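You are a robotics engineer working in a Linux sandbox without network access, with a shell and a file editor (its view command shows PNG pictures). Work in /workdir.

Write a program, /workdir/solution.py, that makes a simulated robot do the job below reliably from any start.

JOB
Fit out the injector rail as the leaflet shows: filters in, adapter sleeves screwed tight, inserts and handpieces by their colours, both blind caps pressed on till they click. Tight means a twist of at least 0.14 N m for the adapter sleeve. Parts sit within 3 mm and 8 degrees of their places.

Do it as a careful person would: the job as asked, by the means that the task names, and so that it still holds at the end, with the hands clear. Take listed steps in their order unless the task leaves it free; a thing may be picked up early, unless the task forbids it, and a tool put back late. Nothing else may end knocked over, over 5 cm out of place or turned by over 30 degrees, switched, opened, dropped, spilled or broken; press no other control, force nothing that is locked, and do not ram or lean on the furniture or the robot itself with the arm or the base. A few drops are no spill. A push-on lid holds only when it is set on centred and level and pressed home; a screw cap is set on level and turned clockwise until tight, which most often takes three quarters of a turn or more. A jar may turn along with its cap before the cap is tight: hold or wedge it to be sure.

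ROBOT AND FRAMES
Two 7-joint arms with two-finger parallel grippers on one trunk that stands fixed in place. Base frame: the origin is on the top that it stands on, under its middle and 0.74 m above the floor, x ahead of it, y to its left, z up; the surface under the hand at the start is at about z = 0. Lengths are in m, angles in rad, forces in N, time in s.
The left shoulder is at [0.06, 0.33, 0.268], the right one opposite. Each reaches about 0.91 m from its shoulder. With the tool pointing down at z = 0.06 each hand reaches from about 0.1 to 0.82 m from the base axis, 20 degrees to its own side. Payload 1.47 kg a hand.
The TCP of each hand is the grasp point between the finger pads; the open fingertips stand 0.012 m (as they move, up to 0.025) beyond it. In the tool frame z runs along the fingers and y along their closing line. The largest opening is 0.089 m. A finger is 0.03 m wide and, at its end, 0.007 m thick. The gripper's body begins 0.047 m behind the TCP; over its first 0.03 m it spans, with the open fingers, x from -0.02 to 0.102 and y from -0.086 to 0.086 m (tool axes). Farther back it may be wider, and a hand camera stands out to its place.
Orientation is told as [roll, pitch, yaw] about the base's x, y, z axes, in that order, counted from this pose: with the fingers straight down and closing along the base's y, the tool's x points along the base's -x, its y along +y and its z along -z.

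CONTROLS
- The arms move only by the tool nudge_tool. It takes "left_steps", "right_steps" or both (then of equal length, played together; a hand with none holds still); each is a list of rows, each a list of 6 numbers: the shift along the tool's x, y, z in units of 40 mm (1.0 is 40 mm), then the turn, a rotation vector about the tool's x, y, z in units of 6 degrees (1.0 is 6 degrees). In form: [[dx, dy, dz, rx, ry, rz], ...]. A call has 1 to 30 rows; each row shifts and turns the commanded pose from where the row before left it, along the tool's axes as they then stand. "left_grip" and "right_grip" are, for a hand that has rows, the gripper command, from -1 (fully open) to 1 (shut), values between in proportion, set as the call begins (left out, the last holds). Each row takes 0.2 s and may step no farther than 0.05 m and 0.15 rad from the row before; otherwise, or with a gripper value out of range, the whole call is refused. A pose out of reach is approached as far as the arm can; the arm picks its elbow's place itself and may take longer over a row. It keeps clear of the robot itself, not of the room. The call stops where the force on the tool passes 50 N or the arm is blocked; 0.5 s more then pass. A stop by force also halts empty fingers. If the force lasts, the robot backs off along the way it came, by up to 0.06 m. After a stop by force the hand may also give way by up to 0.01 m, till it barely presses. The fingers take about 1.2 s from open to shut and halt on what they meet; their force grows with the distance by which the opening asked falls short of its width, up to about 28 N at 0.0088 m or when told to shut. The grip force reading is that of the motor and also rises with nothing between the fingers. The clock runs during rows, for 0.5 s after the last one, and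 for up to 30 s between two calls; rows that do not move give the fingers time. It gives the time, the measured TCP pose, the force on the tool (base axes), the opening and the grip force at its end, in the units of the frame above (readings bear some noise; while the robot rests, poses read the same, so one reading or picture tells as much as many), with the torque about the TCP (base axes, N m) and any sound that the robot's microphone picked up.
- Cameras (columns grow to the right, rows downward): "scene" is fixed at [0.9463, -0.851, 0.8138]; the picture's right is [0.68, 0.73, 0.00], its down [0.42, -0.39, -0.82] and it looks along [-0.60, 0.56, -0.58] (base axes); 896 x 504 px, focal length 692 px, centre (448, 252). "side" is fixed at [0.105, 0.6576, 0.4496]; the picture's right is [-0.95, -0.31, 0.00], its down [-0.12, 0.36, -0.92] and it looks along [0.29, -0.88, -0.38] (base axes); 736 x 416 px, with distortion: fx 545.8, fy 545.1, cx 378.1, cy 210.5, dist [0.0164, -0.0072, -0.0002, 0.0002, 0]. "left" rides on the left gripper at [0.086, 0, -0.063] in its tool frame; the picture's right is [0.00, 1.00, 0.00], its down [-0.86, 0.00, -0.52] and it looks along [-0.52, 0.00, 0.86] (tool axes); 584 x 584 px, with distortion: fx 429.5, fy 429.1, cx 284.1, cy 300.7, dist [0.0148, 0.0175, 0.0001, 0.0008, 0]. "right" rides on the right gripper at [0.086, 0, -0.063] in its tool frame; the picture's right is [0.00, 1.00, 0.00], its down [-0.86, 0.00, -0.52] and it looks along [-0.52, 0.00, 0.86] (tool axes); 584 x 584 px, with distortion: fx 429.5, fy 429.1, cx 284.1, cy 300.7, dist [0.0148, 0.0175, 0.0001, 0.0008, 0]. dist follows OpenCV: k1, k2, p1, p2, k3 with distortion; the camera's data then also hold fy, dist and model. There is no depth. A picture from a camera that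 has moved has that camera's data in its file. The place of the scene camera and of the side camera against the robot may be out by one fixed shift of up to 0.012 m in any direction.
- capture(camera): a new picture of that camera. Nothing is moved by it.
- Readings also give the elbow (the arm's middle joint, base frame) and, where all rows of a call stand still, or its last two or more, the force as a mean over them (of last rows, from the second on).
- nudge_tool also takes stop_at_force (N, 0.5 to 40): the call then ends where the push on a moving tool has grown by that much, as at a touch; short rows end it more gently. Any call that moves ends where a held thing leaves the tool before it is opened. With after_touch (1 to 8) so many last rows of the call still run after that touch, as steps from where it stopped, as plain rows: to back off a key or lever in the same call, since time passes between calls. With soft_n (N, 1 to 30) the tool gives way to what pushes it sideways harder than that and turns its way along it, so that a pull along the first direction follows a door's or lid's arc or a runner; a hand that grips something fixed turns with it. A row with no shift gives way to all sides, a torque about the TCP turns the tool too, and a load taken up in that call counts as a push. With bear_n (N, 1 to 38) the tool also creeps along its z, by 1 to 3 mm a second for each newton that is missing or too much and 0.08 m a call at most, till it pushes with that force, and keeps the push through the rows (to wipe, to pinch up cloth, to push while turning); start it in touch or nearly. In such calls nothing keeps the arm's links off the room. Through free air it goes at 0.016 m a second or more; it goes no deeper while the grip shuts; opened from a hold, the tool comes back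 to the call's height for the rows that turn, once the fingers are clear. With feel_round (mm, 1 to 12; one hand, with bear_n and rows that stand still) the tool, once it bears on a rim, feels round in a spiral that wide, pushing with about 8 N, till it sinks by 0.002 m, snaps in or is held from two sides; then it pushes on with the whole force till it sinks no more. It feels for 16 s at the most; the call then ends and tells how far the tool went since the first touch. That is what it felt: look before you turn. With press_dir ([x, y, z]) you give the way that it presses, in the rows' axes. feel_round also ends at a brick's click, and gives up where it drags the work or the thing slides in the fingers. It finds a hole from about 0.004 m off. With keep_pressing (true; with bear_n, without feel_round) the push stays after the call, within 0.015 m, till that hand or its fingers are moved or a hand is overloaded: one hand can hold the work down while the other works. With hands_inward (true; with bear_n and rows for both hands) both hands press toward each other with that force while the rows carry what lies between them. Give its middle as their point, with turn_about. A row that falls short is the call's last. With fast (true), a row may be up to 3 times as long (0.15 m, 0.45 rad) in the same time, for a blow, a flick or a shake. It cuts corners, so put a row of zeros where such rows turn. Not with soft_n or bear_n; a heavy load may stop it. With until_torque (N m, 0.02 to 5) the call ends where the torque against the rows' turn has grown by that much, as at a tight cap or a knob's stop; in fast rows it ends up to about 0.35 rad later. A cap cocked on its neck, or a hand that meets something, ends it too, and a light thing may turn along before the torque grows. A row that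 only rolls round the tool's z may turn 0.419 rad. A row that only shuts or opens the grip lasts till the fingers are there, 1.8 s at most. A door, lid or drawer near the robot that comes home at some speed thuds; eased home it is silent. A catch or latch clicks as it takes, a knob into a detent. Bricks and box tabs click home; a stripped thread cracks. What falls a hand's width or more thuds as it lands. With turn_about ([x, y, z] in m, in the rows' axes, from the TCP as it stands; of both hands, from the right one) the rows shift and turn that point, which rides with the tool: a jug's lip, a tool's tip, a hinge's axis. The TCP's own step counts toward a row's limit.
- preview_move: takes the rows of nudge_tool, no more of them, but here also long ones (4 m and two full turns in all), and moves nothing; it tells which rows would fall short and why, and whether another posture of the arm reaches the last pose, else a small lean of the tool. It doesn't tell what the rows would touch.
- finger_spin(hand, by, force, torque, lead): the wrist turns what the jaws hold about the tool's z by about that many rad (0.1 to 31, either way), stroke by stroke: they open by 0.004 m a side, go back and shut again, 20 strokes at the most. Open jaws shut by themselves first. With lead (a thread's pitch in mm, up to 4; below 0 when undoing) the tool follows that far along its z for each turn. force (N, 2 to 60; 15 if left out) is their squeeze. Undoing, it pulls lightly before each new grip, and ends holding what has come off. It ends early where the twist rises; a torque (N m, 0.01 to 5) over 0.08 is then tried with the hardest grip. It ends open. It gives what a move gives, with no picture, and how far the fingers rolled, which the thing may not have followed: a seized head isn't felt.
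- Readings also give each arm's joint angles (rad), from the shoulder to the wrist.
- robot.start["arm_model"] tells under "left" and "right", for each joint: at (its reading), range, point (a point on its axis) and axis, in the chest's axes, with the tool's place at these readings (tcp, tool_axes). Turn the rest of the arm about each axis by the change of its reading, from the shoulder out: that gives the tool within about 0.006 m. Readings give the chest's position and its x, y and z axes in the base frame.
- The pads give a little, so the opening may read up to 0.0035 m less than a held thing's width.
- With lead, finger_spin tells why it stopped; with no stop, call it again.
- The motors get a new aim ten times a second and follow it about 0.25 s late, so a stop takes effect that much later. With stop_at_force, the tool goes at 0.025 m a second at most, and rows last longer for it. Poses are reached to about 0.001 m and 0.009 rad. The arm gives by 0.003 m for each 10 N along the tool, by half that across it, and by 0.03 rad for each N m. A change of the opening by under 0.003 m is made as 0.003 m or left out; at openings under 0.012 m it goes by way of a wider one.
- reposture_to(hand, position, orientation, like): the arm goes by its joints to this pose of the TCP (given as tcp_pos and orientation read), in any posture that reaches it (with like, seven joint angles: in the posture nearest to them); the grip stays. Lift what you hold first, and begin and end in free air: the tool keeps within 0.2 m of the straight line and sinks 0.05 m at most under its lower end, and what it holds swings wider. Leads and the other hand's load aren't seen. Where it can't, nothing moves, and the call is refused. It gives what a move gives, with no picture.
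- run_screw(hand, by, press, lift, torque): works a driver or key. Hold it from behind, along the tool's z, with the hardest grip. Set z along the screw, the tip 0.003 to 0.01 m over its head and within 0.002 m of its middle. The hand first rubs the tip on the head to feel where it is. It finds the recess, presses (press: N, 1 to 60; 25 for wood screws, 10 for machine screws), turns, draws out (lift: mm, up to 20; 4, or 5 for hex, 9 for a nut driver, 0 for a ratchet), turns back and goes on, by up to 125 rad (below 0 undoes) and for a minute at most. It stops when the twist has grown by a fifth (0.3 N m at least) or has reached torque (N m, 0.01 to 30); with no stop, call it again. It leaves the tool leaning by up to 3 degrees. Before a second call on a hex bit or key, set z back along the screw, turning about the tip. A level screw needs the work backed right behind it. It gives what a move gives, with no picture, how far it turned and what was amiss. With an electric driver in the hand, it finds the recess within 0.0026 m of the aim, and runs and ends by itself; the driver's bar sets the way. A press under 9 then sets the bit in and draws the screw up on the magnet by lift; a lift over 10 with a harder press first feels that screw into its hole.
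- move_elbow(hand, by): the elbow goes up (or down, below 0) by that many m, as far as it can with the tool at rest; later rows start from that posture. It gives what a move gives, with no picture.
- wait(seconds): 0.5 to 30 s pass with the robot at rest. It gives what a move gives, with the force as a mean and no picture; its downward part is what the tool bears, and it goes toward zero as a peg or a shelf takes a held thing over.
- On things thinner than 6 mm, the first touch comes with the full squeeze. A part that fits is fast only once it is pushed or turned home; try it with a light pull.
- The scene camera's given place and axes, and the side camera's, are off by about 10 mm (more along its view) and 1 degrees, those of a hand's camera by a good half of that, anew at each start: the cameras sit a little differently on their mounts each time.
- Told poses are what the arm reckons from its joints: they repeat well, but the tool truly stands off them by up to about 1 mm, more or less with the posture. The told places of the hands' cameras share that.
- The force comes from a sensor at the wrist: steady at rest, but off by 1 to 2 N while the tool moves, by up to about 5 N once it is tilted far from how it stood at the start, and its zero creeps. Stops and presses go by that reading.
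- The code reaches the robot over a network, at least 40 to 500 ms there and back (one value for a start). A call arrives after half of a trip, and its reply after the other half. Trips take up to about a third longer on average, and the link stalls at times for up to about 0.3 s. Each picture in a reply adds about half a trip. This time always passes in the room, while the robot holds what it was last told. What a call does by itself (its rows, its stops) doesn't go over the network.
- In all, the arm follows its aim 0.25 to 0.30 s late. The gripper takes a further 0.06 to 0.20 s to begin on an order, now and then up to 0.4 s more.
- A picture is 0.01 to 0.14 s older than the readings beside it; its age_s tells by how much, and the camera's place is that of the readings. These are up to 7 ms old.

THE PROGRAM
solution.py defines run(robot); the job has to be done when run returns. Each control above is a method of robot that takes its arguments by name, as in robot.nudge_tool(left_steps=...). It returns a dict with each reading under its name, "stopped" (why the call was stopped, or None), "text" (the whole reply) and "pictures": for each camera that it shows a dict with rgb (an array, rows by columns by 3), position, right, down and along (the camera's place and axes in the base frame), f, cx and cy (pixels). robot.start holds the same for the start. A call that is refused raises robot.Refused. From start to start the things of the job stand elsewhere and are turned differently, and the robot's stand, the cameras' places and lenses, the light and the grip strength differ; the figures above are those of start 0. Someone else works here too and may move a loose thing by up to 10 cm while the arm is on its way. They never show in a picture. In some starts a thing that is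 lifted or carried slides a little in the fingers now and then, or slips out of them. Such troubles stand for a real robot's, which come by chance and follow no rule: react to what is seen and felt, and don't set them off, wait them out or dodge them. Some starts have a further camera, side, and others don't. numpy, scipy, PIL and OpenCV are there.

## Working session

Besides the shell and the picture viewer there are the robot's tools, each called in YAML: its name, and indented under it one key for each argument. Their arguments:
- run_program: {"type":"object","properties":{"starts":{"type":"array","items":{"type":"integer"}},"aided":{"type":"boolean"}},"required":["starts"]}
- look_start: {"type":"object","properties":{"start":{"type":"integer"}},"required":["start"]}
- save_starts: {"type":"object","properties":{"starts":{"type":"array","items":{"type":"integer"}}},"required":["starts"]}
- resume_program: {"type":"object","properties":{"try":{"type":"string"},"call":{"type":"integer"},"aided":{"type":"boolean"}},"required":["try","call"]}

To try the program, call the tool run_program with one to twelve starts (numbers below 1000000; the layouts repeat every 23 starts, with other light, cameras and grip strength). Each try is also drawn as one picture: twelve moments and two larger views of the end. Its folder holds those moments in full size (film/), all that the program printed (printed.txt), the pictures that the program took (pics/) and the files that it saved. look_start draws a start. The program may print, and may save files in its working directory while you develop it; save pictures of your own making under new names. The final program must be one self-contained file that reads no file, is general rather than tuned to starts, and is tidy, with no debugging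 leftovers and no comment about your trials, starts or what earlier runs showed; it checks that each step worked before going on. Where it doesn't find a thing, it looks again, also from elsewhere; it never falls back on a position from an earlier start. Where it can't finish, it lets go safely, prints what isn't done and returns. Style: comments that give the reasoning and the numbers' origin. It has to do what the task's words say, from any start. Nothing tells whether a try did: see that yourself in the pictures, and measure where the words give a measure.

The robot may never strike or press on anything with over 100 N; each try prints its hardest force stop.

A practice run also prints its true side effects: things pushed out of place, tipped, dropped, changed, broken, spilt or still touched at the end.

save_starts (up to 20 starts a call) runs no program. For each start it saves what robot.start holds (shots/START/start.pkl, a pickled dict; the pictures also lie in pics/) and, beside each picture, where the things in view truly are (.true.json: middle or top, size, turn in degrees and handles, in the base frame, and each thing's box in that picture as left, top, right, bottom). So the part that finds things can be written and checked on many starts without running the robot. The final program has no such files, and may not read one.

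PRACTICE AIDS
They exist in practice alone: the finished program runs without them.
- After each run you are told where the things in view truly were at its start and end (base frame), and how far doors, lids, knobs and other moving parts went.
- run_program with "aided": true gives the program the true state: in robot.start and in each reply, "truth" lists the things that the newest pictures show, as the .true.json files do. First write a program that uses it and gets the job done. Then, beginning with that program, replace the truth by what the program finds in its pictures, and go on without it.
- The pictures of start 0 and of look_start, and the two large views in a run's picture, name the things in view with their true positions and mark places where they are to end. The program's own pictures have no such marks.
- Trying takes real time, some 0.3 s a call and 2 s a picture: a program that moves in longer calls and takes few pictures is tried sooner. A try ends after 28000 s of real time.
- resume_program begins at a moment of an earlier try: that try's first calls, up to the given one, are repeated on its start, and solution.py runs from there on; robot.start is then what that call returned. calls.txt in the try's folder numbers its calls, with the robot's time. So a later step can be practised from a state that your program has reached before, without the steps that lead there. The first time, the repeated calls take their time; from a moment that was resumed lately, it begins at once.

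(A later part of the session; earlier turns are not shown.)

```bash
cd /workdir && cat src/c_view.py src/d_find.py
```

```text
# ---------------------------------------------------------------------------------------------
# Pictures
# ---------------------------------------------------------------------------------------------

def slopes(rgb, scale=1.0):
    """Edge direction as a doubled angle (cos, sin), near length 1 on any clear edge and near 0 elsewhere.

    Steel is brighter or darker than its background by turns, so only the direction is of use.
    Slopes under 0.03 of the bench's brightness per pixel are mostly grain.
    """
    dx, dy = cv2.Sobel(rgb, -1, 1, 0) * (scale / 8), cv2.Sobel(rgb, -1, 0, 1) * (scale / 8)
    xx, yy, xy = (dx * dx).mean(2), (dy * dy).mean(2), (dx * dy).mean(2)
    return np.dstack([xx - yy, 2 * xy]) / (xx + yy + 0.03 ** 2)[..., None]


class View:
    """A hand camera's picture, freed of distortion and colour cast, with the hand's pose and opening."""

    def __init__(self, picture, hand, width, mount):
        self.hand, self.width = hand, width
        self.screens = []   # blocks of known things, which hide what lies behind them
        self.lens = np.array([[picture["f"], 0, picture["cx"]],
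                              [0, picture.get("fy", picture["f"]), picture["cy"]], [0, 0, 1]], float)
        self.size = np.array(picture["rgb"].shape[1::-1])
        maps = cv2.initUndistortRectifyMap(self.lens, np.array(picture.get("dist", np.zeros(5)), float), None,
                                           self.lens, tuple(self.size.tolist()), cv2.CV_32FC1)
        rgb = cv2.remap(picture["rgb"].astype(np.float32), *maps, cv2.INTER_CUBIC, borderMode=cv2.BORDER_REPLICATE)
        # Above the fingers the picture is mostly grey bench, which sets the white and the unit of brightness.
        rgb = np.maximum(rgb, 1)
        self.rgb = rgb / np.median(rgb[:self.size[1] * 2 // 3].reshape(-1, 3), axis=0)
        smooth = cv2.GaussianBlur(self.rgb, (0, 0), 0.8)
        self.grey = smooth.mean(2)
        self.slopes = {blur: cv2.GaussianBlur(slopes(smooth), (0, 0), blur) for blur in (0.5, 1.5, 3)}
        hue, saturation, value = cv2.split(cv2.cvtColor(smooth, cv2.COLOR_RGB2HSV))
        self.vivid = (saturation > 0.38) & (saturation * value > 0.12)
        self.colours = {name: self.vivid & (abs((hue - h + 180) % 360 - 180) < 22) for name, h in HUES.items()}
        self.set_mount(mount)

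    def set_mount(self, mount):
        """Takes the camera's pose in the tool frame, and marks the pixels that the fingers leave clear."""
        self.pose = self.hand @ mount
        self.pos = self.pose[:3, 3]
        self.from_base, self.from_tool = inv(self.pose), inv(mount)
        y, z = self.width / 2, tip_depth(self.width)
        plate = grid([-0.016, 0.016], [y, y + 0.007], [z - 0.0015, -0.04])
        block = grid([-0.012, 0.011], [y, y + 0.016], [z - 0.011, -0.045])
        link = np.vstack([grid([-0.012, 0.016], [y, y + 0.022], [z - 0.035]), grid([0.016], [y, y + 0.055], [-0.045])])
        clear = np.ones(self.size[::-1], np.uint8)
        for corners in (plate, block, link):
            for side in (-1, 1):
                pixels = self.pixels(apply(self.from_tool, corners * [1, side, 1]))
                cv2.fillConvexPoly(clear, cv2.convexHull(pixels.astype(np.int32)), 0)
        self.clear = cv2.erode(clear, np.ones((5, 5)), borderValue=0) > 0

    def pixels(self, in_camera):
        scaled = in_camera @ self.lens.T
        return scaled[..., :2] / np.maximum(scaled[..., 2:], 1e-3)

    def project(self, points):
        return self.pixels(apply(self.from_base, points))

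    def rays(self, pixels):
        rays = np.c_[pixels, np.ones(len(pixels))] @ inv(self.lens).T @ self.pose[:3, :3].T
        return rays / norm(rays, axis=1, keepdims=True)

    def on_level(self, pixel, z):
        ray = self.rays([pixel])[0]
        return self.pos + ray * (z - self.pos[2]) / min(ray[2], -0.05)

    def sample(self, image, pixels):
        index = np.clip(np.rint(pixels), 0, self.size - 1).astype(int)
        return image[index[..., 1], index[..., 0]]

    def frames(self, points):
        """For each point, whether it lies in the picture and clear of the fingers."""
        return self.sample(self.clear, self.project(points))

    def shows(self, points):
        """For each point, whether it is in clear sight."""
        return self.frames(points) & (clearance(np.linspace(points, self.pos, 50, axis=1), self.screens) > 0)

    def at(self, image, points):
        """The image's values at those of the points that are in clear sight."""
        return self.sample(image, self.project(points))[self.shows(points)]

    def trace(self, to_camera, points, tangents):
        """Pixels and pixel normals of an outline."""
        pixels = self.pixels(apply(to_camera, points))
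        along = self.pixels(apply(to_camera, points + 1e-4 * tangents)) - pixels
        along /= norm(along, axis=1, keepdims=True) + 1e-12
        return pixels, np.c_[-along[:, 1], along[:, 0]]

    def support(self, pixels, normals, blur):
        """How well the picture's edges run across these normals at these pixels, from -1 to 1."""
        doubled = np.c_[normals[:, 0] ** 2 - normals[:, 1] ** 2, 2 * normals[:, 0] * normals[:, 1]]
        return (self.sample(self.slopes[blur], pixels) * doubled).sum(-1)

    def edges(self, pixels, normals, reach):
        """The best edge within reach pixels across an outline: where it is, and whether it is clear."""
        steps = np.arange(-reach - 2, reach + 2.01, 0.5)
        across = pixels[:, None] + steps[:, None] * normals[:, None]
        along = (normals[:, ::-1] * [1, -1])[:, None]
        profile = np.mean([cv2.remap(self.rgb, (across + k * along).astype(np.float32), None, cv2.INTER_LINEAR,
                                     borderMode=cv2.BORDER_REPLICATE) for k in (-1.5, 0, 1.5)], axis=0)
        slope = np.sqrt((ndimage.gaussian_filter1d(2 * profile, 1.4, axis=1, order=1) ** 2).mean(2))
        before, here, after = slope[:, 3:-5], slope[:, 4:-4], slope[:, 5:-3]
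        peaks = here * (here >= before) * (here >= after)
        best = np.arange(len(pixels)), np.argmax(peaks * np.exp(-0.5 * (steps[4:-4] / reach) ** 2), axis=1)
        vertex = 0.5 * (before - after)[best] / ((before - 2 * here + after)[best] - 1e-9)
        offset = steps[4:-4][best[1]] + 0.5 * np.clip(vertex, -1, 1)
        inside = ((pixels > 4) & (pixels < self.size - 5)).all(1)
        return pixels + offset[:, None] * normals, inside & (peaks[best] > 0.025)

    def matches(self, z, patterns, size, least, centre=None, span=0.36):
        """Where edges on the level z follow one of the patterns: (strength, middle, which one), strongest first.

        A pattern gives, for places x, y up to size from its middle, the doubled angle of the edge's normal as a
        complex number, and 0 where it has no edge.
        """
        pixel = (self.pos[2] - z) / self.lens[0, 0]
        cell = max(0.0004, 0.75 * pixel)
        centre = self.on_level(self.size / 2, z) if centre is None else centre
        corner, count = centre[:2] - span, int(2 * span / cell) + 1
        to_picture = self.lens @ self.from_base[:3] @ [[cell, 0, corner[0]], [0, cell, corner[1]], [0, 0, z], [0, 0, 1]]
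        plan = cv2.warpPerspective(self.rgb, to_picture, (count, count), borderMode=cv2.BORDER_REPLICATE,
                                   flags=cv2.INTER_LINEAR | cv2.WARP_INVERSE_MAP)
        cos, sin = cv2.split(slopes(cv2.GaussianBlur(plan, (0, 0), 0.5 * pixel / cell), pixel / cell))
        half = int(size / cell) + 2
        y, x = np.mgrid[-half:half + 1, -half:half + 1] * cell
        kernels = [kernel / abs(kernel).sum() for kernel in (pattern(x, y, cell) for pattern in patterns)]
        each = np.array([cv2.filter2D(cos, -1, kernel.real) + cv2.filter2D(sin, -1, kernel.imag) for kernel in kernels])
        match, found = each.max(0), []
        for i, j in np.argwhere(((match >= cv2.dilate(match, np.ones((half, half)))) & (match > least))[3:-3, 3:-3]):
            patch = match[i:i + 7, j:j + 7]
            row, column = ndimage.center_of_mass(np.maximum(patch - 0.85 * patch[3, 3], 0))
            middle = np.r_[corner + cell * np.array([j + column, i + row]), z]
            if self.frames(middle + circle(size)).mean() > 0.8:
                found.append((float(patch[3, 3]), middle, each[:, i + 3, j + 3].argmax()))
        return sorted(found, key=lambda match: -match[0])

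    def rings(self, z, inner, outer, least, *where):
        """The middles of level rings at height z with edges between two radii, strongest first."""
        def ring(x, y, cell):
            r = np.hypot(x, y)
            return np.clip(np.minimum(r - inner, outer - r) / cell + 0.5, 0, 1) * np.exp(2j * np.arctan2(y, x))

        return [middle for _, middle, _ in self.matches(z, [ring], outer, least, *where)]

    def blobs(self, mask, z, smallest, largest):
        """Middles, taken at height z, of the mask's patches whose area lies between two sizes (m^2)."""
        _, _, stats, middles = cv2.connectedComponentsWithStats((mask & self.clear).astype(np.uint8))
        for area, middle in zip(stats[1:, cv2.CC_STAT_AREA], middles[1:]):
            point = self.on_level(middle, z)
            depth = apply(self.from_base, point)[2]
            if smallest < area * (depth / self.lens[0, 0]) ** 2 < largest and norm(point - self.pos) < 0.65:
                yield point


# ---------------------------------------------------------------------------------------------
# Finding things in pictures
# ---------------------------------------------------------------------------------------------

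def face_of(view, part):
    """Points that show the part's own colour: on the end that is up, or on the near side of its middle."""
    kind = part.kind
    if kind is HANDPIECE or part.stance == LYING:
        band = np.vstack([circle(min(kind.radius, 0.01), kind.middle + z, 20) for z in (-0.003, 0, 0.003)])
        return band[band[:, :2] @ apply(inv(part.pose), view.pos)[:2] > 0]
    return circle(kind.radius * (0.85 if kind is INSERT else 0.6), kind.height if part.stance == UPRIGHT else 0)


def marking_support(view, kind, poses):
    """For a part in each of these like poses, how well its streaks show, and how well its grooves."""
    support = []
    for points, tangents in markings(kind, apply(inv(poses[0]), view.pos)):
        _, normals = view.trace(view.from_base @ poses[0], points, tangents)
        support.append(view.support(view.project([apply(pose, points) for pose in poses]), normals, 1.5).mean(1))
    return np.array(support).reshape(-1, len(poses))


def fit_part(view, part, moved, spread, trials=None, above=-1.0):
    """The part with its outline laid onto the picture's edges; its score is the share of the outline that fits.

    moved(x) is its pose for a few free numbers x, which are 0 for the pose it has and likely to lie within
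    spread of that. The best of the trials for x is the start. The outline counts from z = above up.
    """
    x = np.zeros(len(spread))
    for reach in (3, 2, 1.5) if trials is None else (None, 3, 2, 1.5):
        points, tangents = part_outline(part.kind, apply(inv(moved(x)), view.pos))
        shown = view.shows(apply(moved(x), points)) & (points[:, 2] > above)
        points, tangents = points[shown], tangents[shown]
        if len(points) < max(10, 0.3 * len(shown)):
            return part.at(part.pose)
        pixels, normals = view.trace(view.from_base @ moved(x), points, tangents)
        if reach is None:
            poses, face = [moved(trial) for trial in trials], face_of(view, part)
            merit = view.support(view.project([apply(pose, points) for pose in poses]), normals, 1.5).mean(1)
            if part.colour:
                merit += view.sample(view.colours[part.colour], view.project([apply(pose, face) for pose in poses])).mean(1)
            elif part.stance == LYING:
                merit += 0.3 * marking_support(view, part.kind, poses).sum(0)
            x = trials[merit.argmax()]
            continue
        found, clear = view.edges(pixels, normals, reach)

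        def misfit(y):
            return ((view.project(apply(moved(y), points)) - found) * normals).sum(1)[clear]

        # Neighbouring points err alike, so the outline counts as eight measurements, each good to half a pixel.
        weight = np.sqrt(8 / len(points))
        x = least_squares(lambda y: np.r_[weight * np.arctan(misfit(y) / 0.5), y / spread], x, x_scale=spread).x
    pixels, normals = view.trace(view.from_base @ moved(x), points, tangents)
    fits = (abs(misfit(x)) < 1) & (view.support(pixels, normals, 0.5)[clear] > 0.2)
    return Part(part.kind, part.colour, moved(x), float(fits.sum() / len(points)))


def darker(view, part, inner, outer, z):
    """How bright a small circle across the part's axis is against a wider one."""
    inside, outside = (view.sample(view.grey, view.project(apply(part.pose, circle(r, z)))) for r in (inner, outer))
    return np.percentile(inside, 5) / np.percentile(outside, 25)


def bore_shows(view, sleeve):
    """Whether a standing sleeve's bore shows dark in its floor; it does to 25 or 35 degrees off the axis."""
    return darker(view, sleeve, 0.0015, 0.006, 0.028 if sleeve.stance == UPRIGHT else 0.025) < 0.6


def coloured_like(view, part):
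    """Whether the picture's colours at the part's place are those of its kind."""
    kind, face = part.kind, apply(part.pose, face_of(view, part))
    grey = view.at(view.grey, face)
    if len(grey) <= 0.3 * len(face):
        return False
    if kind is HANDPIECE:
        # Bare steel follows the band; an empty insert would be coloured there too.
        beyond = view.sample(view.colours[part.colour], view.project(face + 0.014 * part.pose[:3, 2]))
        return view.at(view.colours[part.colour], face).mean() > 0.5 and beyond.mean() < 0.25
    if kind is INSERT:
        return view.at(view.colours[part.colour], face).mean() > 0.8
    if view.at(view.vivid, face).mean() > 0.3:
        return False
    if kind is CAP:
        return np.percentile(grey, 90) < 0.5
    if kind is FILTER and part.stance == LYING:
        red, _, blue = view.at(view.rgb, face).mean(0)
        return grey.mean() > 0.75 and red > 1.04 * blue     # it is cream: 8 % redder than the bench
    if kind is FILTER:
        return np.percentile(grey, 10) > 0.75
    if part.stance == LYING:
        return marking_support(view, kind, [part.pose])[0, 0] > 0.15
    rim = view.at(view.grey, part.pos * [1, 1, 0] + circle(0.0148, part.mark[2] + kind.middle))
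    return len(rim) > 10 and np.percentile(rim, 75) > 0.65


def looks_like(view, part):
    """Whether the part's outline fits well enough and its colours are right."""
    needed = 0.45
    if part.kind is SLEEVE and (part.stance == LYING or bore_shows(view, part)):
        needed = 0.3     # its steel may hardly stand out from the bench
    elif part.kind is CAP and part.mark[2] < 0.02:
        needed = 0.75    # on the grey bench it shows nearly all of its outline, other black things up to 0.7 of it
    elif part.kind is INSERT and part.stance != UPRIGHT:
        needed = 0.6     # an outline that is turned wrongly fits up to that
    return part.score >= needed and coloured_like(view, part)


def locate(view, part, within):
    """The part as this picture shows it, if it is within that distance of where it is thought to be; or None."""
    kind = part.kind
    step = max(0.001, 1.5 * norm(part.mark - view.pos) / view.lens[0, 0])
    span = np.linspace(-within, within, 1 + 2 * int(np.ceil(within / step)))
    if part.stance == LYING:
        seen = fit_lying(view, part, span)
    else:
        hidden = -1     # the height up to which it is sunk in its holder or its seat
        if part.stance == UPRIGHT and part.pos[2] > 0.002:
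            hidden = kind.sunk if part.pos[2] < 0.02 else 0 if kind in (SLEEVE, CAP) else kind.mouth - kind.seat
        seen = fit_part(view, part, lambda x: frame([*x, 0]) @ part.pose, [0.01, 0.01], grid(span, span), hidden)
    return seen if looks_like(view, seen) else None


def fit_lying(view, part, span):
    """A part most often lies flat, but a handpiece may be propped on something and an insert rest on its flange."""
    kind = part.kind

    def moved(x):
        shift, turn, tilt, lift = np.r_[x[:2], 0], x[2], *np.r_[x[3:], 0, 0][:2]
        mark = view.on_level(view.project(part.mark + shift), kind.radius + lift)
        return tilted(kind, mark, part.heading + turn, kind.slope + tilt)

    seen = other = fit_part(view, part, moved, [0.01, 0.01, 0.2], grid(span, span, [-0.12, 0, 0.12]))
    if seen.score < 0.6 and kind is HANDPIECE:
        trials = grid(span[::2], span[::2], [-0.1, 0, 0.1], [-0.4, -0.2, 0, 0.2, 0.4], [0.008, 0.016, 0.024, 0.032])
        other = fit_part(view, part, moved, [0.01, 0.01, 0.2, 0.3, 0.02], trials)
    elif seen.score < 0.7 and kind is INSERT:
        other = fit_part(view, part, moved, [0.01, 0.01, 0.2, 0.3], grid(span, span, [-0.12, 0, 0.12], [-kind.slope]))
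    return other if other.score > seen.score + 0.2 else seen


def either_way_up(view, part, within):
    """As locate, for a part that may have fallen and be the other way round from what is thought."""
    def merit(way):
        if way.stance == LYING:
            return way.score + marking_support(view, way.kind, [way.pose]).sum()
        if way.kind is CAP:     # both ways have one outline, but the hole is darker than the rim
            return (darker(view, way, 0.005, 0.012, CAP.height * (way.stance == UPRIGHT)) - 0.65) * way.stance
        return way.score

    seen = locate(view, part, within)
    if part.kind in (FILTER, HANDPIECE):    # the one is alike at both ends, the other is not mistaken
        return seen
    other = locate(view, part.on_bench(part.mark, part.heading + np.pi, -part.stance), within)
    return other if other and (not seen or merit(other) > merit(seen) + 0.05) else seen


def see_held(view, part):
    """The held part as it sits now: it may have slid between the pads or swung about them."""
    pads = view.hand @ frame(apply(inv(view.hand) @ part.pose, UP * part.kind.reach))

    def moved(x):
        return pads @ frame([x[0], 0, 0], [0, x[2], 0]) @ inv(pads) @ part.pose @ frame(-UP * x[1])

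    unmoved = fit_part(view, part, moved, [0.0005, 0.001, 0.02])
    trials = grid(np.arange(-0.004, 0.0041, 0.001), np.arange(-0.006, 0.4 * part.kind.height, 0.001), [-0.12, 0, 0.12])
    slid = fit_part(view, part, moved, [0.001, 0.02, 0.05], trials)
    # What it was when the fingers closed on it is known better than a picture tells, unless that no longer fits.
    return slid if slid.score > max(unmoved.score + 0.25, 0.6) else part


def standing(view, kind, colour, middle, within):
    """The part that stands at this mark, in its holder or on the bench; or None.

    A holder is dark grey round it and the bench light grey: teeth and printed pictures have neither.
    """
    radius, top = {FILTER: (0.012, 0.012), HANDPIECE: (0.018, 0.03)}.get(kind, (0.024, 0.0))
    places = [(kind.rest, top, view.grey < 0.72), (0, 0, view.grey > 0.72)] if kind.sunk else [(0, 0, True)]
    for rest, level, fitting in places:
        point = view.on_level(view.project(middle), middle[2] + rest - kind.rest) * [1, 1, 0]
        round_it = view.at(fitting & ~view.vivid, point + circle(radius, level))
        if len(round_it) > 20 and round_it.mean() > 0.55:
            return locate(view, Part(kind, colour, frame(point + UP * rest)), within)
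    return None


def lying_handpiece(view, colour, middle):
    """The handpiece that lies on its side with its band at this mark, or None."""
    middle = view.on_level(view.project(middle), HANDPIECE.radius)
    poses = [tilted(HANDPIECE, middle, heading, 0) for heading in np.radians(np.arange(0, 360, 3))]
    # Streaks of light run along its steel, which reaches twice as far beyond the band one way as the other.
    support = [marking_support(view, HANDPIECE, [pose]).mean() for pose in poses]
    return locate(view, Part(HANDPIECE, colour, poses[np.argmax(support)]), 0.003) if max(support) > 0.25 else None


def seen_from_above(view, part):
    """The pose of an upright handpiece right under the camera: its glinting head sticks out over its round body."""
    bodies = view.rings(0.04, 0.009, 0.0106, 0.15, part.pos, 0.02)
    if not bodies:
        return part.pose
    poses = [frame([*bodies[0][:2], part.pos[2]], UP * heading) for heading in np.radians(np.arange(0, 360, 2))]
    head = grid(np.linspace(-0.017, -0.01, 12), np.linspace(-0.0045, 0.0045, 10), [0.11])
    glints = cv2.GaussianBlur(norm(view.slopes[0.5], axis=2), (0, 0), 1)
    match = view.sample(glints, view.project([apply(pose, head) for pose in poses])).mean(1)
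    x, y, _ = np.maximum(match - 0.8 * match.max(), 0) @ np.array(poses)[:, :3, 0]
    return frame(poses[0][:3, 3], UP * np.arctan2(y, x))


def best_of(parts):
    return max(filter(None, parts), key=lambda part: part.score, default=None)


def find_parts(view):
    """All parts that wait in this picture. The least ring strengths lie between those of parts and of look-alikes."""
    parts = [standing(view, SLEEVE, "", middle, 0.002) for middle in view.rings(0.0418, 0.0128, 0.0162, 0.4)
             if bore_shows(view, Part(SLEEVE, "", frame(middle * [1, 1, 0])))]
    parts += [standing(view, CAP, "", middle, 0.006) for middle in view.rings(0.012, 0.0125, 0.015, 0.2)]
    parts += [standing(view, FILTER, "", middle, 0.002) for middle in view.rings(0.027, 0.0045, 0.0065, 0.7)]
    for colour, mask in view.colours.items():
        parts += [standing(view, INSERT, colour, middle, 0.006) for middle in view.blobs(mask, 0.018, 2e-4, 15e-4)]
        for middle in view.blobs(mask, 0.043, 2e-5, 3.5e-4):
            # Only the band's near side shows, so an upright axis lies about 7 mm behind the patch.
            away = (middle - view.pos) * [1, 1, 0]
            parts.append(best_of([standing(view, HANDPIECE, colour, middle + 0.007 * away / norm(away), 0.006),
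                                  lying_handpiece(view, colour, middle)]))
    return [part for part in parts if part]


def find_fallen(view, kind, colour):
    """The short parts of this sort that lie on their side or stand on their head, within 0.25 of the camera's foot."""
    sort, headings, where = Part(kind, colour, np.eye(4)), np.radians(np.arange(0, 180, 15)), (view.pos, 0.25)
    patterns = [lying_pattern(kind, heading) for heading in headings]
    # The pattern tells the heading of a long part; a squat one looks much the same across as along.
    guesses = [sort.on_bench(middle, heading, LYING)
               for _, middle, k in view.matches(1.3 * kind.radius, patterns, kind.height / 2 + 0.007, 0.2, *where)
               for heading in (headings[k:k + 1] if kind.height > 2 * kind.radius else headings)]
    if kind is not FILTER:
        guesses += [sort.on_bench(middle, 0, UPENDED)
                    for middle in view.rings(kind.height, 0.7 * kind.radius, kind.radius, 0.2, *where)]
    # Model teeth and the corners of their block have bright colour round them.
    found = filter(None, [either_way_up(view, guess, 0.006) for guess in guesses if coloured_like(view, guess)
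                          and view.sample(view.vivid, view.project(guess.mark + circle(0.026))).mean() < 0.3])
    return [part for part in found if kind is not SLEEVE or part.stance == LYING or bore_shows(view, part)]


def bare(view, spots):
    """For each spot, whether the picture shows nothing but plain bench for 0.04 round it."""
    disc = grid(*[np.linspace(-0.04, 0.04, 21)] * 2, [0])
    pixels = view.project(spots[:, None] + disc[norm(disc, axis=1) <= 0.04])
    plain = view.clear & ~view.vivid & (view.grey > 0.65) & (norm(view.slopes[1.5], axis=2) < 0.35)
    return view.sample(plain, pixels).all(1) & (norm(spots - view.pos, axis=1) < 0.55)
```

```bash
cd /workdir && cat src/f_arm.py src/g_bench.py
```

```text
# ---------------------------------------------------------------------------------------------
# The arms
# ---------------------------------------------------------------------------------------------

DOWN = np.diag([-1.0, 1.0, -1.0, 1.0])   # the tool's pose at orientation [0, 0, 0]
TRAVEL = 0.33       # reposture_to may sink by 0.05: from here the fingertips still clear all that stands on the bench
WIDEST = 0.0889


def tool_pose(point, yaw, pitch=0.0):
    """The tool pointing down; it looks towards yaw, and a pitch below 0 leans it towards its camera."""
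    return frame(point, UP * yaw) @ frame(turn=[0, pitch, 0]) @ DOWN


def backed(pose, distance):
    return pose @ frame([0, 0, -distance])


def way_up(pose, z, back):
    """Two poses that lead up to that height: drawn back along the fingers by at most so much, then straight up."""
    out = backed(pose, np.clip((z - pose[2, 3]) / -pose[2, 2], 0, back))
    return [out, raised(out, max(0.0, z - out[2, 3]))]


def grip_pose(kind, point, yaw, pitch=0.0):
    """The tool's pose with the part that stands on this point between its fingertips."""
    # A leaning finger dips a corner, so it takes the short parts a little higher.
    tips = point + UP * (kind.reach + 0.008 * abs(np.tan(pitch)) * (kind.height < 0.03))
    return backed(tool_pose(tips, yaw, pitch), tip_depth(2 * kind.radius))


def foothold(size):
    """How far the fingertips stay off the bench when they hold a fallen part that is this high."""
    return max(0.0015, 0.35 * size - 0.006)


def fingertips(width, opening):
    return grid([-0.016, 0.016], np.array([-1, 1]) * (opening / 2 + 0.007), [tip_depth(width)])


def lying_grip(part, turn, aside, pitch, roll, width, opening):
    """The tool's pose astride a lying part: turned against its axis, and set aside along the pads."""
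    pose = frame(part.mark, part.pose[:3, 2] * roll) @ tool_pose(np.zeros(3), part.heading + turn, pitch)
    pose = frame(aside * np.cross(pose[:3, 1], UP)) @ pose
    lowest = part.mark[2] - part.kind.radius + foothold(2 * part.kind.radius)
    return backed(pose, (lowest - apply(pose, fingertips(width, opening))[:, 2].min()) / -pose[2, 2])


def corner_grip(part, pitch):
    """A leaning grip whose fingertips clear the bench both now and after the quarter turn to the next stance."""
    kind, width = part.kind, 2 * part.kind.radius
    pose, ups, lacking = tool_pose(part.mark, part.heading + np.pi * (pitch < 0), pitch), [], []
    for state in (part, part.on_bench(part.mark, part.heading, part.stance + 1)):
        into = state.pose @ inv(part.pose)
        ups.append(into[2, :3])
        lacking.append(foothold(width if state.stance == LYING else kind.height)
                       - apply(into @ pose, fingertips(width, width))[:, 2].min())
    return frame(np.linalg.solve([*ups, pose[:3, 1]], [*lacking, 0])) @ pose


class Arm:
    """One arm with its hand and camera. aim is the commanded pose, from which nudge_tool counts its rows."""

    def __init__(self, robot, side):
        self.robot, self.side = robot, side
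        model, chest = robot.start["arm_model"][side], np.array(robot.start["chest position"])
        self.zero, self.limits = np.array(model["at"]), np.array(model["range"])
        # Rows stop turning the wrist at about 2.65 rad, and a straighter elbow than 0.8 rad moves poorly.
        self.limits[6], self.limits[3, 0] = (-2.65, 2.65), 0.8
        self.pivots = np.array(model["point"]) + chest
        self.axes = np.array(model["axis"]) / norm(model["axis"], axis=1, keepdims=True)
        self.tcp, self.tool = np.array(model["tcp"]) + chest, Rotation.from_matrix(np.transpose(model["tool_axes"]))
        self.base = self.pivots[0] * [1, 1, 0]
        self.sign = np.sign(self.base[1])
        self.mount, self.offsets = CAMERA, []
        self.read(robot.start)
        self.aim = self.pose

    def read(self, reply):
        self.pose = frame(reply[self.side + "_tcp_pos"],
                          Rotation.from_euler("xyz", reply[self.side + "_orientation"]).as_rotvec()) @ DOWN
        self.width, self.squeeze = reply[self.side + "_width"], reply[self.side + "_grip_force"]
        self.stopped = reply.get("stopped") or ""

    @property
    def holding(self):
        """Empty fingers either press on nothing or are shut. Rubber pushes back with 1 N or more."""
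        return self.squeeze > 0.5 and self.width > 0.005

    def look(self):
        """A picture. The hand's pose is taken from the picture's own data, as the arm may have settled since."""
        picture = self.robot.capture(camera=self.side)["pictures"][self.side]
        turn = Rotation.from_matrix(np.c_[picture["right"], picture["down"], picture["along"]] @ CAMERA[:3, :3].T)
        self.offsets.append(turn.inv().apply(picture["position"] - self.pose[:3, 3]))
        self.pose = frame(picture["position"] - turn.apply(np.median(self.offsets, axis=0)), turn.as_rotvec())
        return View(picture, self.pose, self.width, self.mount)

    def bearing(self, pose):
        """Where the tool is round the arm's column, and how the wrist is turned against that (0 to 2 pi)."""
        azimuth = np.arctan2(*(pose[:3, 3] - self.base)[1::-1])
        return azimuth, (yaw_of(pose) - azimuth) % (2 * np.pi)

    def posture(self, pose):
        """Rough joint angles for this pose, with the elbow up and the wrist away from its stops."""
        azimuth, wrist = self.bearing(pose)
        return [-self.sign * azimuth, -0.2, 0.0, 2.4, 0.0, 0.9, self.sign * (wrist - np.pi)]

    def leeway(self, poses):
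        """For each pose, the least angle that a joint has left to its stops; -1 where it is out of reach."""
        poses = np.array(poses)
        wanted, q = Rotation.from_matrix(poses[:, :3, :3]), np.array([self.posture(pose) for pose in poses])
        for _ in range(20):
            turn, shift, pivots, axes = Rotation.identity(len(q)), 0, [], []
            for pivot, axis, angle in zip(self.pivots, self.axes, (q - self.zero).T):
                pivots.append(turn.apply(pivot) + shift)
                axes.append(turn.apply(axis))
                turn = turn * Rotation.from_rotvec(np.outer(angle, axis))
                shift = pivots[-1] - turn.apply(pivot)
            tcp = turn.apply(self.tcp) + shift
            # The seventh equation keeps the elbow in the upright plane; 0.3 m weighs a turn against a shift.
            error = np.c_[poses[:, :3, 3] - tcp, 0.3 * (wanted * (turn * self.tool).inv()).as_rotvec(), -0.1 * q[:, 2]]
            rates = np.stack([np.c_[np.cross(axis, tcp - pivot), 0.3 * axis, np.full(len(q), 0.1 * (k == 2))]
                              for k, (pivot, axis) in enumerate(zip(pivots, axes))], axis=1)
            step = np.linalg.solve(rates @ rates.transpose(0, 2, 1) + 1e-4 * np.eye(7), rates @ error[..., None])[..., 0]
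            q = np.clip(q + step / np.maximum(1, abs(step).max(1, keepdims=True) / 0.5), *self.limits.T)
        left = np.minimum(q - self.limits[:, 0], self.limits[:, 1] - q)
        # The forearm runs from over the column to the wrist, 0.3 behind the TCP, and has to pass the mast at the origin.
        forearm = np.linspace(self.base, poses[:, :3, 3] - 0.3 * poses[:, :3, 2], 30)[..., :2]
        return np.where((abs(error).max(1) < 0.001) & (norm(forearm, axis=2).min(0) > 0.075), left.min(1), -1.0)

    def nudge(self, rows, **options):
        self.read(self.robot.nudge_tool(**{self.side + "_steps": rows}, **options))

    def rows(self, poses, step, turn_step=0.14):
        rows, last = [], self.aim
        for pose in poses:
            shift, turn = apply(inv(last), pose[:3, 3]), turn_between(last, pose)
            count = max(1, int(np.ceil(max(norm(shift) / step, norm(turn) / turn_step))))
            rows += [np.r_[shift @ frame(turn=turn * k / count)[:3, :3] / 0.04, turn / np.radians(6)] / count
                     for k in range(count)]
            last = pose
        return np.array(rows).tolist()

    def can(self, poses):
        """Whether the robot itself finds all of this way within reach."""
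        preview = self.robot.preview_move(**{self.side + "_steps": self.rows(poses, np.inf, np.inf)})
        return "fall short" not in preview["text"]

    def move(self, *poses, step=0.04, **options):
        """Goes straight from pose to pose; False if it was stopped on the way."""
        rows = self.rows(poses, step)
        for first in range(0, len(rows), 30):
            self.nudge(rows[first:first + 30], **options)
            if self.stopped:
                self.aim = self.pose
                return False
        self.aim = poses[-1]
        return True

    def go(self, *poses, **options):
        """A move through free air, which has to arrive."""
        if not self.move(*poses, **options) or norm((self.pose - self.aim)[:3, 3]) > 0.006:
            self.aim = self.pose
            raise Setback(f"the {self.side} arm did not get through: {self.stopped or 'it fell short'}")

    def feel(self, *poses, force=4.0):
        """A slow move that ends at the first touch; True if there was one."""
        return not self.move(*poses, step=0.004, stop_at_force=force)

    def press(self, force, **options):
        """Pushes straight down with that force, which leaves the aim 0.4 mm too deep for each newton."""
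        self.nudge([[0.0] * 6] * 6, bear_n=force, press_dir=(-self.aim[2, :3]).tolist(), **options)
        self.aim = raised(self.pose, -0.0004 * force)

    def open_to(self, width):
        self.nudge([[0.0] * 6], **{self.side + "_grip": float(np.clip(1 - 2 * width / WIDEST, -1, 1))})

    def reposture(self, pose):
        try:
            self.read(self.robot.reposture_to(
                hand=self.side, position=pose[:3, 3].tolist(), like=np.array(self.posture(pose)).tolist(),
                orientation=Rotation.from_matrix((pose @ DOWN)[:3, :3]).as_euler("xyz").tolist()))
        except self.robot.Refused as refusal:
            raise Setback(f"the {self.side} arm can't get there: {refusal}") from refusal
        self.aim = pose
        if self.stopped or norm((self.pose - pose)[:3, 3]) > 0.006:
            self.aim = self.pose
            raise Setback(f"the {self.side} arm did not get there: {self.stopped}")

    def spin(self, by, lead):
        """Turns a sleeve on its thread; whether it came up against the torque, which is 1.5 times that asked for."""
        self.read(self.robot.finger_spin(hand=self.side, by=by, lead=lead, force=15, torque=0.22))
        self.aim = self.pose
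        return "torque" in self.stopped

    def rise(self):
        if self.pose[2, 3] < TRAVEL - 0.01:
            self.move(raised(self.aim, TRAVEL - self.aim[2, 3]))

    def park(self):
        """Out of the other arm's way, high above its own end of the bench."""
        self.rise()
        self.reposture(tool_pose(self.base + [0.24, self.sign * 0.17, 0.36], np.pi))

    def arc(self, start, end, bulge, righting):
        """Level poses from one to the other round the column, with the wrist turning the way that is open.

        Half way, the curve swerves to its left by bulge, and the hand has lost that share of its lean.
        """
        (azimuth, wrist), (to_azimuth, to_wrist) = self.bearing(start), self.bearing(end)
        radius, to_radius = apart(start[:3, 3], self.base), apart(end[:3, 3], self.base)
        swing, spin = to_azimuth - azimuth, to_azimuth + to_wrist - azimuth - wrist
        lean = turn_between(start, frame(turn=-UP * spin) @ end)
        aside, poses = np.cross(UP, (end - start)[:3, 3]) / (apart(start[:3, 3], end[:3, 3]) + 1e-6), []
        for share in np.linspace(0, 1, 21)[1:]:
            angle, out, swell = azimuth + share * swing, radius + share * (to_radius - radius), np.sin(np.pi * share)
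            pose = frame(turn=UP * share * spin) @ start @ frame(turn=share * lean)
            pose = frame(turn=np.cross(UP, pose[:3, 2]) * righting * swell) @ pose
            pose[:3, 3] = self.base + [out * np.cos(angle), out * np.sin(angle), start[2, 3]] + aside * bulge * swell
            poses.append(pose)
        return poses


# ---------------------------------------------------------------------------------------------
# What stands where, and how near the hand comes to it
# ---------------------------------------------------------------------------------------------

def skin(x, y, z, step):
    """Points on the faces of the box that spans these ranges."""
    points = grid(*[np.linspace(low, high, 2 + int((high - low) / step)) for low, high in (x, y, z)])
    return points[((points == points.min(0)) | (points == points.max(0))).any(1)]


@lru_cache
def hand_points(width):
    """The hand's surface in the tool frame, as measured in the other hand's pictures."""
    y, z = width / 2, tip_depth(width)
    half = np.vstack([skin((-0.016, 0.016), (y, y + 0.007), (z - 0.04, z), 0.009),              # finger
                      skin((-0.01, 0.01), (y + 0.007, y + 0.014), (z - 0.04, z - 0.01), 0.011),
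                      skin((-0.014, 0.014), (y + 0.007, y + 0.02), (z - 0.055, z - 0.04), 0.015),  # its hinge
                      grid([-0.007, 0.007], [y + 0.026], [z - 0.056]),                           # the outer link
                      grid([-0.007, 0.007], [y + 0.032], [z - 0.063]),
                      grid([-0.007, 0.007], [y + 0.037], [z - 0.071]),
                      grid([-0.007, 0.007], [y + 0.042], [z - 0.08, z - 0.095])])
    return np.vstack([half, half * [1, -1, 1],
                      skin((-0.024, 0.024), (-0.04, 0.04), (-0.07, -0.047), 0.025),      # the body
                      skin((-0.037, 0.037), (-0.053, 0.053), (-0.16, -0.08), 0.03),
                      skin((-0.053, -0.03), (-0.018, 0.018), (-0.118, -0.077), 0.03),
                      skin((0.08, 0.114), (-0.015, 0.015), (-0.1, -0.06), 0.02),        # the camera and its bracket
                      grid([0.06], [-0.015, 0.015], [-0.105]),
                      *[circle(0.047, z, 12) for z in (-0.19, -0.23, -0.27)]])            # the wrist


@lru_cache
def part_points(kind):
    return np.vstack([circle(kind.radius, z, 8) for z in np.linspace(0, kind.height, 2 + int(kind.height / 0.015))])


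class Bench:
    """All that is known of the things on the bench."""

    def __init__(self, arms):
        self.rail, self.holders, self.boards = None, [], []
        self.ports = {}       # for each arm, where its own joints and camera put the ports
        self.wanted = {FILTER, SLEEVE, CAP, INSERT, HANDPIECE}    # the kinds of which some are still to be fitted
        self.loose = []
        self.fitted = []      # what sits on the rail, in the order in which it went on
        self.fallen = set()   # the kinds of which one may have fallen
        self.clearings = set()   # (x, y) of spots that a picture has shown bare
        # The robot's own mast between the arms, and their columns with the shoulders on top.
        self.robot = [block(np.eye(4), 0, 0, 0, 0.08, 0.047), block(np.eye(4), 0, 0, 0, 1, 0.022),
                      block(frame([-0.022, 0, 0]), 0.063, 0, 0.095, 0.125, 0.031)]
        for arm in arms:
            self.robot += [block(frame(arm.base), 0, 0, 0, 0.17, 0.065), block(frame(arm.base), 0, 0, 0.17, 0.33, 0.085)]

    def seated(self, arm, kind, colour, port):
        """The part as it is to sit on this port."""
        return Part(kind, colour, frame([*self.ports[arm][port, :2], kind.seat], UP * yaw_of(self.rail)))

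    def on_port(self, port):
        return [part for part in self.fitted if apart(part.pos, apply(self.rail, PORTS[port])) < 0.01]

    def waiting(self, kind, colour):
        return [part for part in self.loose if part.kind is kind and part.colour == colour]

    def itself(self, part):
        """All entries that stand for this part: there is only one of each coloured sort."""
        return self.waiting(part.kind, part.colour) if part.colour else [part]

    def rail_blocks(self):
        blocks = [block(self.rail, 0.02, 0.18, 0, 0.032), block(self.rail @ frame([0, -0.19, 0]), 0.008, 0.013, 0, 0.025)]
        blocks += [block(self.rail @ frame([0, y, 0]), 0.046, 0.0125, 0, 0.012) for y in (-0.12, 0.12)]
        return blocks + [block(self.rail @ frame(port), 0, 0, -0.02, 0, 0.01) for port in PORTS]

    @staticmethod
    def part_blocks(part):
        kind = part.kind
        if kind is not HANDPIECE:
            return [block(part.pose, 0, 0, 0, kind.height, kind.radius)]
        # It tapers above the grip, and its head stands 0.0155 off the axis, towards its own -x.
        head = (0, 0, 0.07, kind.height, 0.013) if part.stance == LYING else (0.0078, 0, 0.07, kind.height, 0.006)
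        return [block(part.pose, 0, 0, 0, 0.07, kind.radius), block(part.pose @ frame([-head[0], 0, 0]), *head)]

    def blocks(self, but=()):
        parts = [part for part in self.loose + self.fitted if part not in but]
        return self.robot + self.boards + self.holders + self.rail_blocks() + sum(map(self.part_blocks, parts), [])

    def screened(self, view, but):
        """The view, told what may stand in the line of sight."""
        view.screens = [screen for screen in self.blocks(but) if not any(screen is holder for holder in self.holders)]
        return view

    def note(self, view, *sort):
        """Adds the parts that this picture shows, and the fallen ones of that sort (kind, colour) if one is given.

        What it misses is kept until a close look fails too.
        """
        found = find_parts(self.screened(view, self.loose))
        if sort and sort[0] is not HANDPIECE:
            found += find_fallen(view, *sort)
        solid = self.robot + self.holders + self.rail_blocks()
        found = [part for part in found
                 if part.kind in self.wanted and clearance(part.mark[None], solid) > part.kind.radius - 0.005]
        for part in found:
            rivals = [old for old in self.loose if part.overlaps(old)]
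            same = [old for old in rivals if (str(old), old.stance == LYING) == (str(part), part.stance == LYING)]
            if any(apart(old.mark, part.mark) < 0.005 for old in same):
                continue
            if all(other in same or other.score <= part.score for other in rivals + found if part.overlaps(other)):
                self.loose = [old for old in self.loose if old not in rivals] + [part]
                if part.stance == UPRIGHT:
                    part.pose[:3, :3] = self.rail[:3, :3]
        spots = apply(self.rail, grid(np.linspace(-0.14, 0.14, 15), np.linspace(-0.36, 0.36, 19), [0]))
        self.clearings |= {(x, y) for x, y, _ in spots[bare(view, spots)]}

    def add_holders(self):
        """The tray and the stand lie under the rows of filters and handpieces."""
        for kind, half_width, overhang, height in ((FILTER, 0.015, 0.022, 0.012), (HANDPIECE, 0.023, 0.026, 0.03)):
            row = [part.pos * [1, 1, 0] for part in self.loose if part.kind is kind]
            for a, b in combinations(row, 2):
                if apart(a, b) < 0.06:
                    pose = frame((a + b) / 2, UP * np.arctan2(*(b - a)[1::-1]))
                    self.holders.append(block(pose, apart(a, b) / 2 + overhang, half_width, 0, height))
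```

```bash
cd /workdir && cat src/h_plan.py
```

```text
# ---------------------------------------------------------------------------------------------
# Planning: which hand takes a part, how, and along which way
# ---------------------------------------------------------------------------------------------

YAWS = np.radians(np.arange(0, 360, 10))
PITCHES = np.radians([0, -10, 10, -18, 18, -26, -34, -42])
CORNER_PITCHES = np.radians([52, 58, 47, -35])  # at either end of a quarter turn the camera still clears the bench
LEAN_COST = 8   # for each rad: an upright hand holds best, so it leans only where it can't get there otherwise
AIR = 0.007     # between a part and each of the open fingers
HOVER = 0.055   # from this high over its seat, a held part no longer hides the seat from the camera


def standoff(part, grip):
    """The pose on the way to this grip from which the part is looked at, with the fingertips above it."""
    return backed(grip, (0.045 if part.stance == LYING else part.kind.height - part.kind.reach + 0.03) / -grip[2, 2])


def way_out(part, grip, z=TRAVEL):
    """The way up from a grip. A part may stand under an overhang, so the hand first draws well back."""
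    return way_up(grip, z, 0.075 if part.stance == LYING else 0.15)


def lifted(part, grip):
    """The grip raised until the part is out of its holder."""
    return raised(grip, part.kind.sunk + 0.005)


def likeness(first, second):
    """How alike two poses of the tool are turned: 1 if the same, near 0 if they differ by a radian."""
    return np.exp(-(norm(turn_between(first, second)) / 0.5) ** 2)


def lowest_cost(options):
    return min((cost for cost, _ in options), default=np.inf)


@dataclass
class Move:
    """One part from one place to another."""
    arm: Arm
    part: Part
    target: Part        # the same part as it is to end
    held: np.ndarray    # its pose in the tool frame
    width: float        # its size between the pads
    air: float = AIR
    hover: float = HOVER    # the carry ends this far above the target; 0 if it is only drawn along the bench
    port: int = None    # None for a move to another spot on the bench

    @property
    def grip(self):
        return self.part.pose @ inv(self.held)

    @property
    def goal(self):
        return self.target.pose @ inv(self.held)

    @property
    def opening(self):
        return self.width + 2 * self.air

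    @property
    def hold(self):
        return self.width - self.part.kind.squash if self.part.kind.squash else 0.0


class Planner:
    """Plans the moves for one step. It weighs options as (cost, move); a cost under 4 is an easy move."""

    def __init__(self, arms, bench, port):
        self.arms, self.bench, self.port = arms, bench, port
        self.busy = None    # the arm that is at work; changing to the other one takes time
        self.failed = []    # moves that did not work
        self.detours = 0    # how many moves have only led to another spot on the bench

    def costs(self, arm, paths, opening, but):
        """How awkward each of these paths of the hand is, and inf where it won't do.

        Less than 12 mm between the hand and anything else costs, and so do a joint within 0.4 rad of its
        stop and work near the other arm.
        """
        paths = np.array(paths)
        leeway = np.minimum(arm.leeway(paths[:, 0]), arm.leeway(paths[:, -1]))
        costs, able = np.full(len(paths), np.inf), leeway > 0.02
        if able.any():
            points = np.array([np.vstack([apply(pose, hand_points(opening)) for pose in path]) for path in paths[able]])
            room = clearance(points, self.bench.blocks(but), 0.012)
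            crowding = np.maximum(0.3 - norm(paths[able, 0, :2, 3] - arm.base[:2] * [1, -1], axis=1), 0)
            cost = (0.012 - room) / 0.004 + np.maximum(0.4 - leeway[able], 0) + 10 * crowding
            costs[able] = np.where((room > 0.0005) & (points[..., 2].min(1) > 0.001), cost, np.inf)
        return costs

    def taking_costs(self, arm, part, grips, opening):
        paths, sights = [], []
        for grip in grips:
            out, top = way_out(part, lifted(part, grip))
            paths.append([grip, lifted(part, grip), backed(grip, 0.04), standoff(part, grip), out, top])
            sights.append(np.linspace(part.mark, apply(standoff(part, grip), CAMERA[:3, 3]), 20))
        costs = self.costs(arm, paths, opening, self.bench.itself(part))
        costs += 2 * (clearance(np.array(sights), self.bench.blocks(self.bench.itself(part))) < 0.003)
        if part.kind is HANDPIECE and part.stance == UPRIGHT:
            # Its head has to point roughly along the pads, or it meets the finger links.
            askew = np.arcsin(np.minimum(abs(np.array(grips)[:, :3, 1] @ part.pose[:3, 0]), 1))
            costs = np.where(askew < np.radians(35), costs + 2 * askew, np.inf)
        for move in self.failed:
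            if move.arm is arm and apart(move.part.pos, part.pos) < 0.02:
                costs += [0.5 + 2 * likeness(move.grip, grip) for grip in grips]
        return costs

    def can_take(self, move):
        return np.isfinite(self.taking_costs(move.arm, move.part, [move.grip], move.opening)[0])

    def giving_costs(self, moves):
        arm, part, port, paths = moves[0].arm, moves[0].part, moves[0].port, []
        for move in moves:
            goal = move.goal
            # Sleeves are screwed, and caps and inserts pressed, with the hand upright.
            upright = tool_pose(goal[:3, 3], yaw_of(goal)) if port is not None and not part.kind.sunk else goal
            paths.append([goal, upright, backed(goal, 0.04), standoff(move.target, goal), raised(goal, move.hover)])
        but = self.bench.itself(part) + ([] if port is None else self.bench.on_port(port))
        costs = self.costs(arm, paths, moves[0].opening, but)
        for failed in self.failed:
            costs += [(failed.arm is arm) * likeness(failed.goal, path[0]) for path in paths]
        return costs

    def options(self, arm, part, grips, extra, targets, width, air=AIR, **how):
        """The better ones of these grips, which cost so much extra, each with each of the targets (part: its cost)."""
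        taking = self.taking_costs(arm, part, grips, width + 2 * air) + extra + 0.25 * (arm is not self.busy)
        pairs = [(taking[k] + cost, Move(arm, part, target, inv(grips[k]) @ part.pose, width, air, **how))
                 for k in np.argsort(taking)[:max(3, 36 // (len(targets) or 1))] if np.isfinite(taking[k])
                 for target, cost in targets.items()]
        giving = self.giving_costs([move for _, move in pairs]) if pairs else []
        return [(first + second + 0.1 * norm(turn_between(move.grip, move.goal)), move)
                for (first, move), second in zip(pairs, giving) if np.isfinite(second)]

    def fitting(self, parts, turns):
        """Moves that bring one of these upright parts to the port, turned by one of these angles against the rail."""
        options = []
        for pitch, arm, part in product(PITCHES, self.arms, parts):
            kind, extra = part.kind, LEAN_COST * abs(pitch)
            if extra <= lowest_cost(options):
                seat = self.bench.seated(arm, kind, part.colour, self.port).pose
                options += self.options(arm, part, [grip_pose(kind, part.pos, part.heading + yaw, pitch) for yaw in YAWS],
                                        extra, {part.at(seat @ frame(turn=UP * turn)): 0 for turn in turns},
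                                        2 * kind.radius, hover=kind.mouth - kind.seat + HOVER, port=self.port)
        return options

    def room(self, part, poses):
        """How much space the part has round it in each of these poses."""
        points = np.array([apply(pose, part_points(part.kind)) for pose in poses])
        return clearance(points, self.bench.blocks(self.bench.itself(part)))

    def places(self, part, stance):
        """The part in that stance in a few roomy clearings, each with what it would cost to take it from there."""
        clearings = sorted(self.bench.clearings)
        if not clearings:
            return {}
        spots, poses = [], np.array([frame([x, y, 0]) for x, y in clearings])
        for pose in poses[np.argsort(0.1 * norm(poses[:, :3, 3] - part.mark, axis=1) - self.room(part, poses))]:
            if all(apart(pose[:3, 3], spot) > 0.07 for spot in spots):
                spots.append(pose[:3, 3])
        places = [part.on_bench(spot, yaw, stance) for spot in spots[:8] for yaw in YAWS[::4]]
        grips = [[corner_grip(place, pitch) for pitch in CORNER_PITCHES[[0, -1]]] if stance == LYING else
                 [grip_pose(part.kind, place.pos, place.heading + turn) for turn in (0, np.pi)] for place in places]
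        paths = [[grip, *way_out(place, grip, 0.25)] for place, pair in zip(places, grips) for grip in pair]
        costs = np.hstack([self.costs(arm, paths, 2 * (part.kind.radius + AIR), self.bench.itself(part)).reshape(-1, 2)
                           for arm in self.arms])
        # One good grip is needed there, and more of them leave more choice.
        costs = costs.min(1) + 0.5 * np.isinf(costs).sum(1)
        roomy = self.room(part, [place.pose for place in places]) > 0.025
        return {place: cost for place, cost, fits in zip(places, costs, roomy) if fits and np.isfinite(cost)}

    def turning(self, part):
        """Moves that stand a lying part on its end, or lay an upended one on its side.

        A hand that came from above would end level, with its body in the bench. So it takes the part leaning
        one way, and sets it down leaning the other way.
        """
        width = 2 * part.kind.radius
        if part.kind is HANDPIECE and (self.room(part, [part.pose])[0] < 0.002 or part.mark[2] > width / 2 + 0.002):
            return []   # it may be propped on something, at an angle that isn't known well enough
        if part.stance == UPENDED:
            # It is round, so it may be taken to face the way in which a hand leans best.
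            ways = [part.on_bench(part.mark, yaw, UPENDED) for yaw in YAWS]
            grips = [corner_grip(way, CORNER_PITCHES[0]) for way in ways]
            costs = np.min([self.taking_costs(arm, part, grips, width + 2 * AIR) for arm in self.arms], axis=0)
            part.pose = ways[costs.argmin()].pose
        grips, places = [corner_grip(part, pitch) for pitch in CORNER_PITCHES], self.places(part, part.stance + 1)
        return sum((self.options(arm, part, grips, 0, places, width) for arm in self.arms), [])

    def shifting(self, part):
        """Moves that bring a part as it is to a clearing, where it can be taken in a better way."""
        kind, places = part.kind, self.places(part, part.stance)
        if part.stance == UPRIGHT:
            yaws, pitches = grid(part.heading + YAWS, PITCHES).T
            ways = [([grip_pose(kind, part.pos, *angles) for angles in zip(yaws, pitches)],
                     LEAN_COST * abs(pitches), 2 * kind.radius)]
        else:
            # What has rolled against something lies along it, and has its ends free.
            sizes = [(0, 2 * kind.radius)] + [(np.pi / 2, kind.height)] * (kind is not HANDPIECE)
            turns, asides, pitches = grid([0, np.pi], [0, 0.008, -0.008, 0.013, -0.013, 0.0165, -0.0165],
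                                          np.radians([0, -20, 20, 35])).T
            ways = [([lying_grip(part, *way, 0, width, width + 2 * AIR) for way in zip(turns + across, asides, pitches)],
                     50 * abs(asides) + 3 * abs(pitches), width) for across, width in sizes]
        return sum((self.options(arm, part, grips, extra + 2 * (1 + self.detours), places, width)
                    for arm, (grips, extra, width) in product(self.arms, ways)), [])

    def drawing_out(self, part):
        """Moves that nip a lying part where it is too close to something, and draw it away along the bench."""
        shifts, width, air = np.vstack([circle(0.03, count=12), circle(0.05, count=12)]), 2 * part.kind.radius, 0.0025
        room = np.array([self.room(part, [frame(share * shift) @ part.pose for share in (0, 0.1, 0.3, 0.6, 1)])
                         for shift in shifts])
        freed = (room.min(1) > room[:, 0] - 0.001) & (room[:, -1] > room[:, 0] + 0.005)
        places = [part.at(frame(shifts[k]) @ part.pose) for k in np.argsort(-room[:, -1]) if freed[k]][:2]
        grips = [lying_grip(part, turn, aside, 0, roll, width, width + 2 * air)
                 for turn, aside, roll in grid([0, np.pi], [0, 0.02, -0.02], np.radians([0, -18, 18, -33, 33]))]
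        return sum((self.options(arm, part, grips, 6, dict.fromkeys(places, 0), width, air, hover=0.0)
                    for arm in self.arms), [])

    def next_move(self, parts, busy):
        """The best move towards getting one of these parts onto the port, or None."""
        self.busy, upright = busy, [part for part in parts if part.stance == UPRIGHT]
        # A handpiece is to face as on the leaflet; the other parts are round.
        facing = any(part.kind is HANDPIECE for part in upright)
        options = self.fitting(upright, [0] if facing else YAWS[::2])
        for moves, stances, easy in ((self.turning, (UPENDED, LYING), 4), (self.shifting, (LYING, UPRIGHT), 4),
                                     (self.drawing_out, (LYING,), 8)):
            for part in parts:
                if part.stance in stances and lowest_cost(options) > easy:
                    options += moves(part)
        if facing and lowest_cost(options) > 14:
            options = self.fitting(upright, YAWS[::2]) or options
        return min(options, key=lambda option: option[0])[1] if options else None

    def routes(self, move):
        """Ways from the grip to above the goal, the plainest first.

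        Each runs as low as leaves 0.02 of room, so that a part that slips has little way to fall.
        """
        arm, part, end = move.arm, move.part, raised(move.goal, move.hover)
        if not move.hover:
            yield [move.grip, end]
            return
        start, blocks = lifted(part, move.grip), self.bench.blocks(self.bench.itself(part))
        load = apply(move.held, part_points(part.kind))
        if part.kind is HANDPIECE:   # its smooth taper may slide down between the pads
            load = np.vstack([load, apply(move.held, circle(part.kind.radius, -0.03, 8))])
        body = np.vstack([hand_points(move.width), load])
        for needed, righting, bulge in product((0.02, 0.006), (0, 1), (0, 0.06, -0.06, 0.12, -0.12, 0.18, -0.18)):
            for z in np.arange(max(start[2, 3], end[2, 3]), TRAVEL + 0.04, 0.03):
                out, top = way_out(part, start, z)
                over = [top] + arm.arc(top, raised(end, z - end[2, 3]), bulge, righting)
                if (clearance(np.vstack([apply(pose, body) for pose in over]), blocks, needed) >= needed
                        and arm.leeway(over).min() > 0):
                    yield [start, out, *over, end]
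                    break
```

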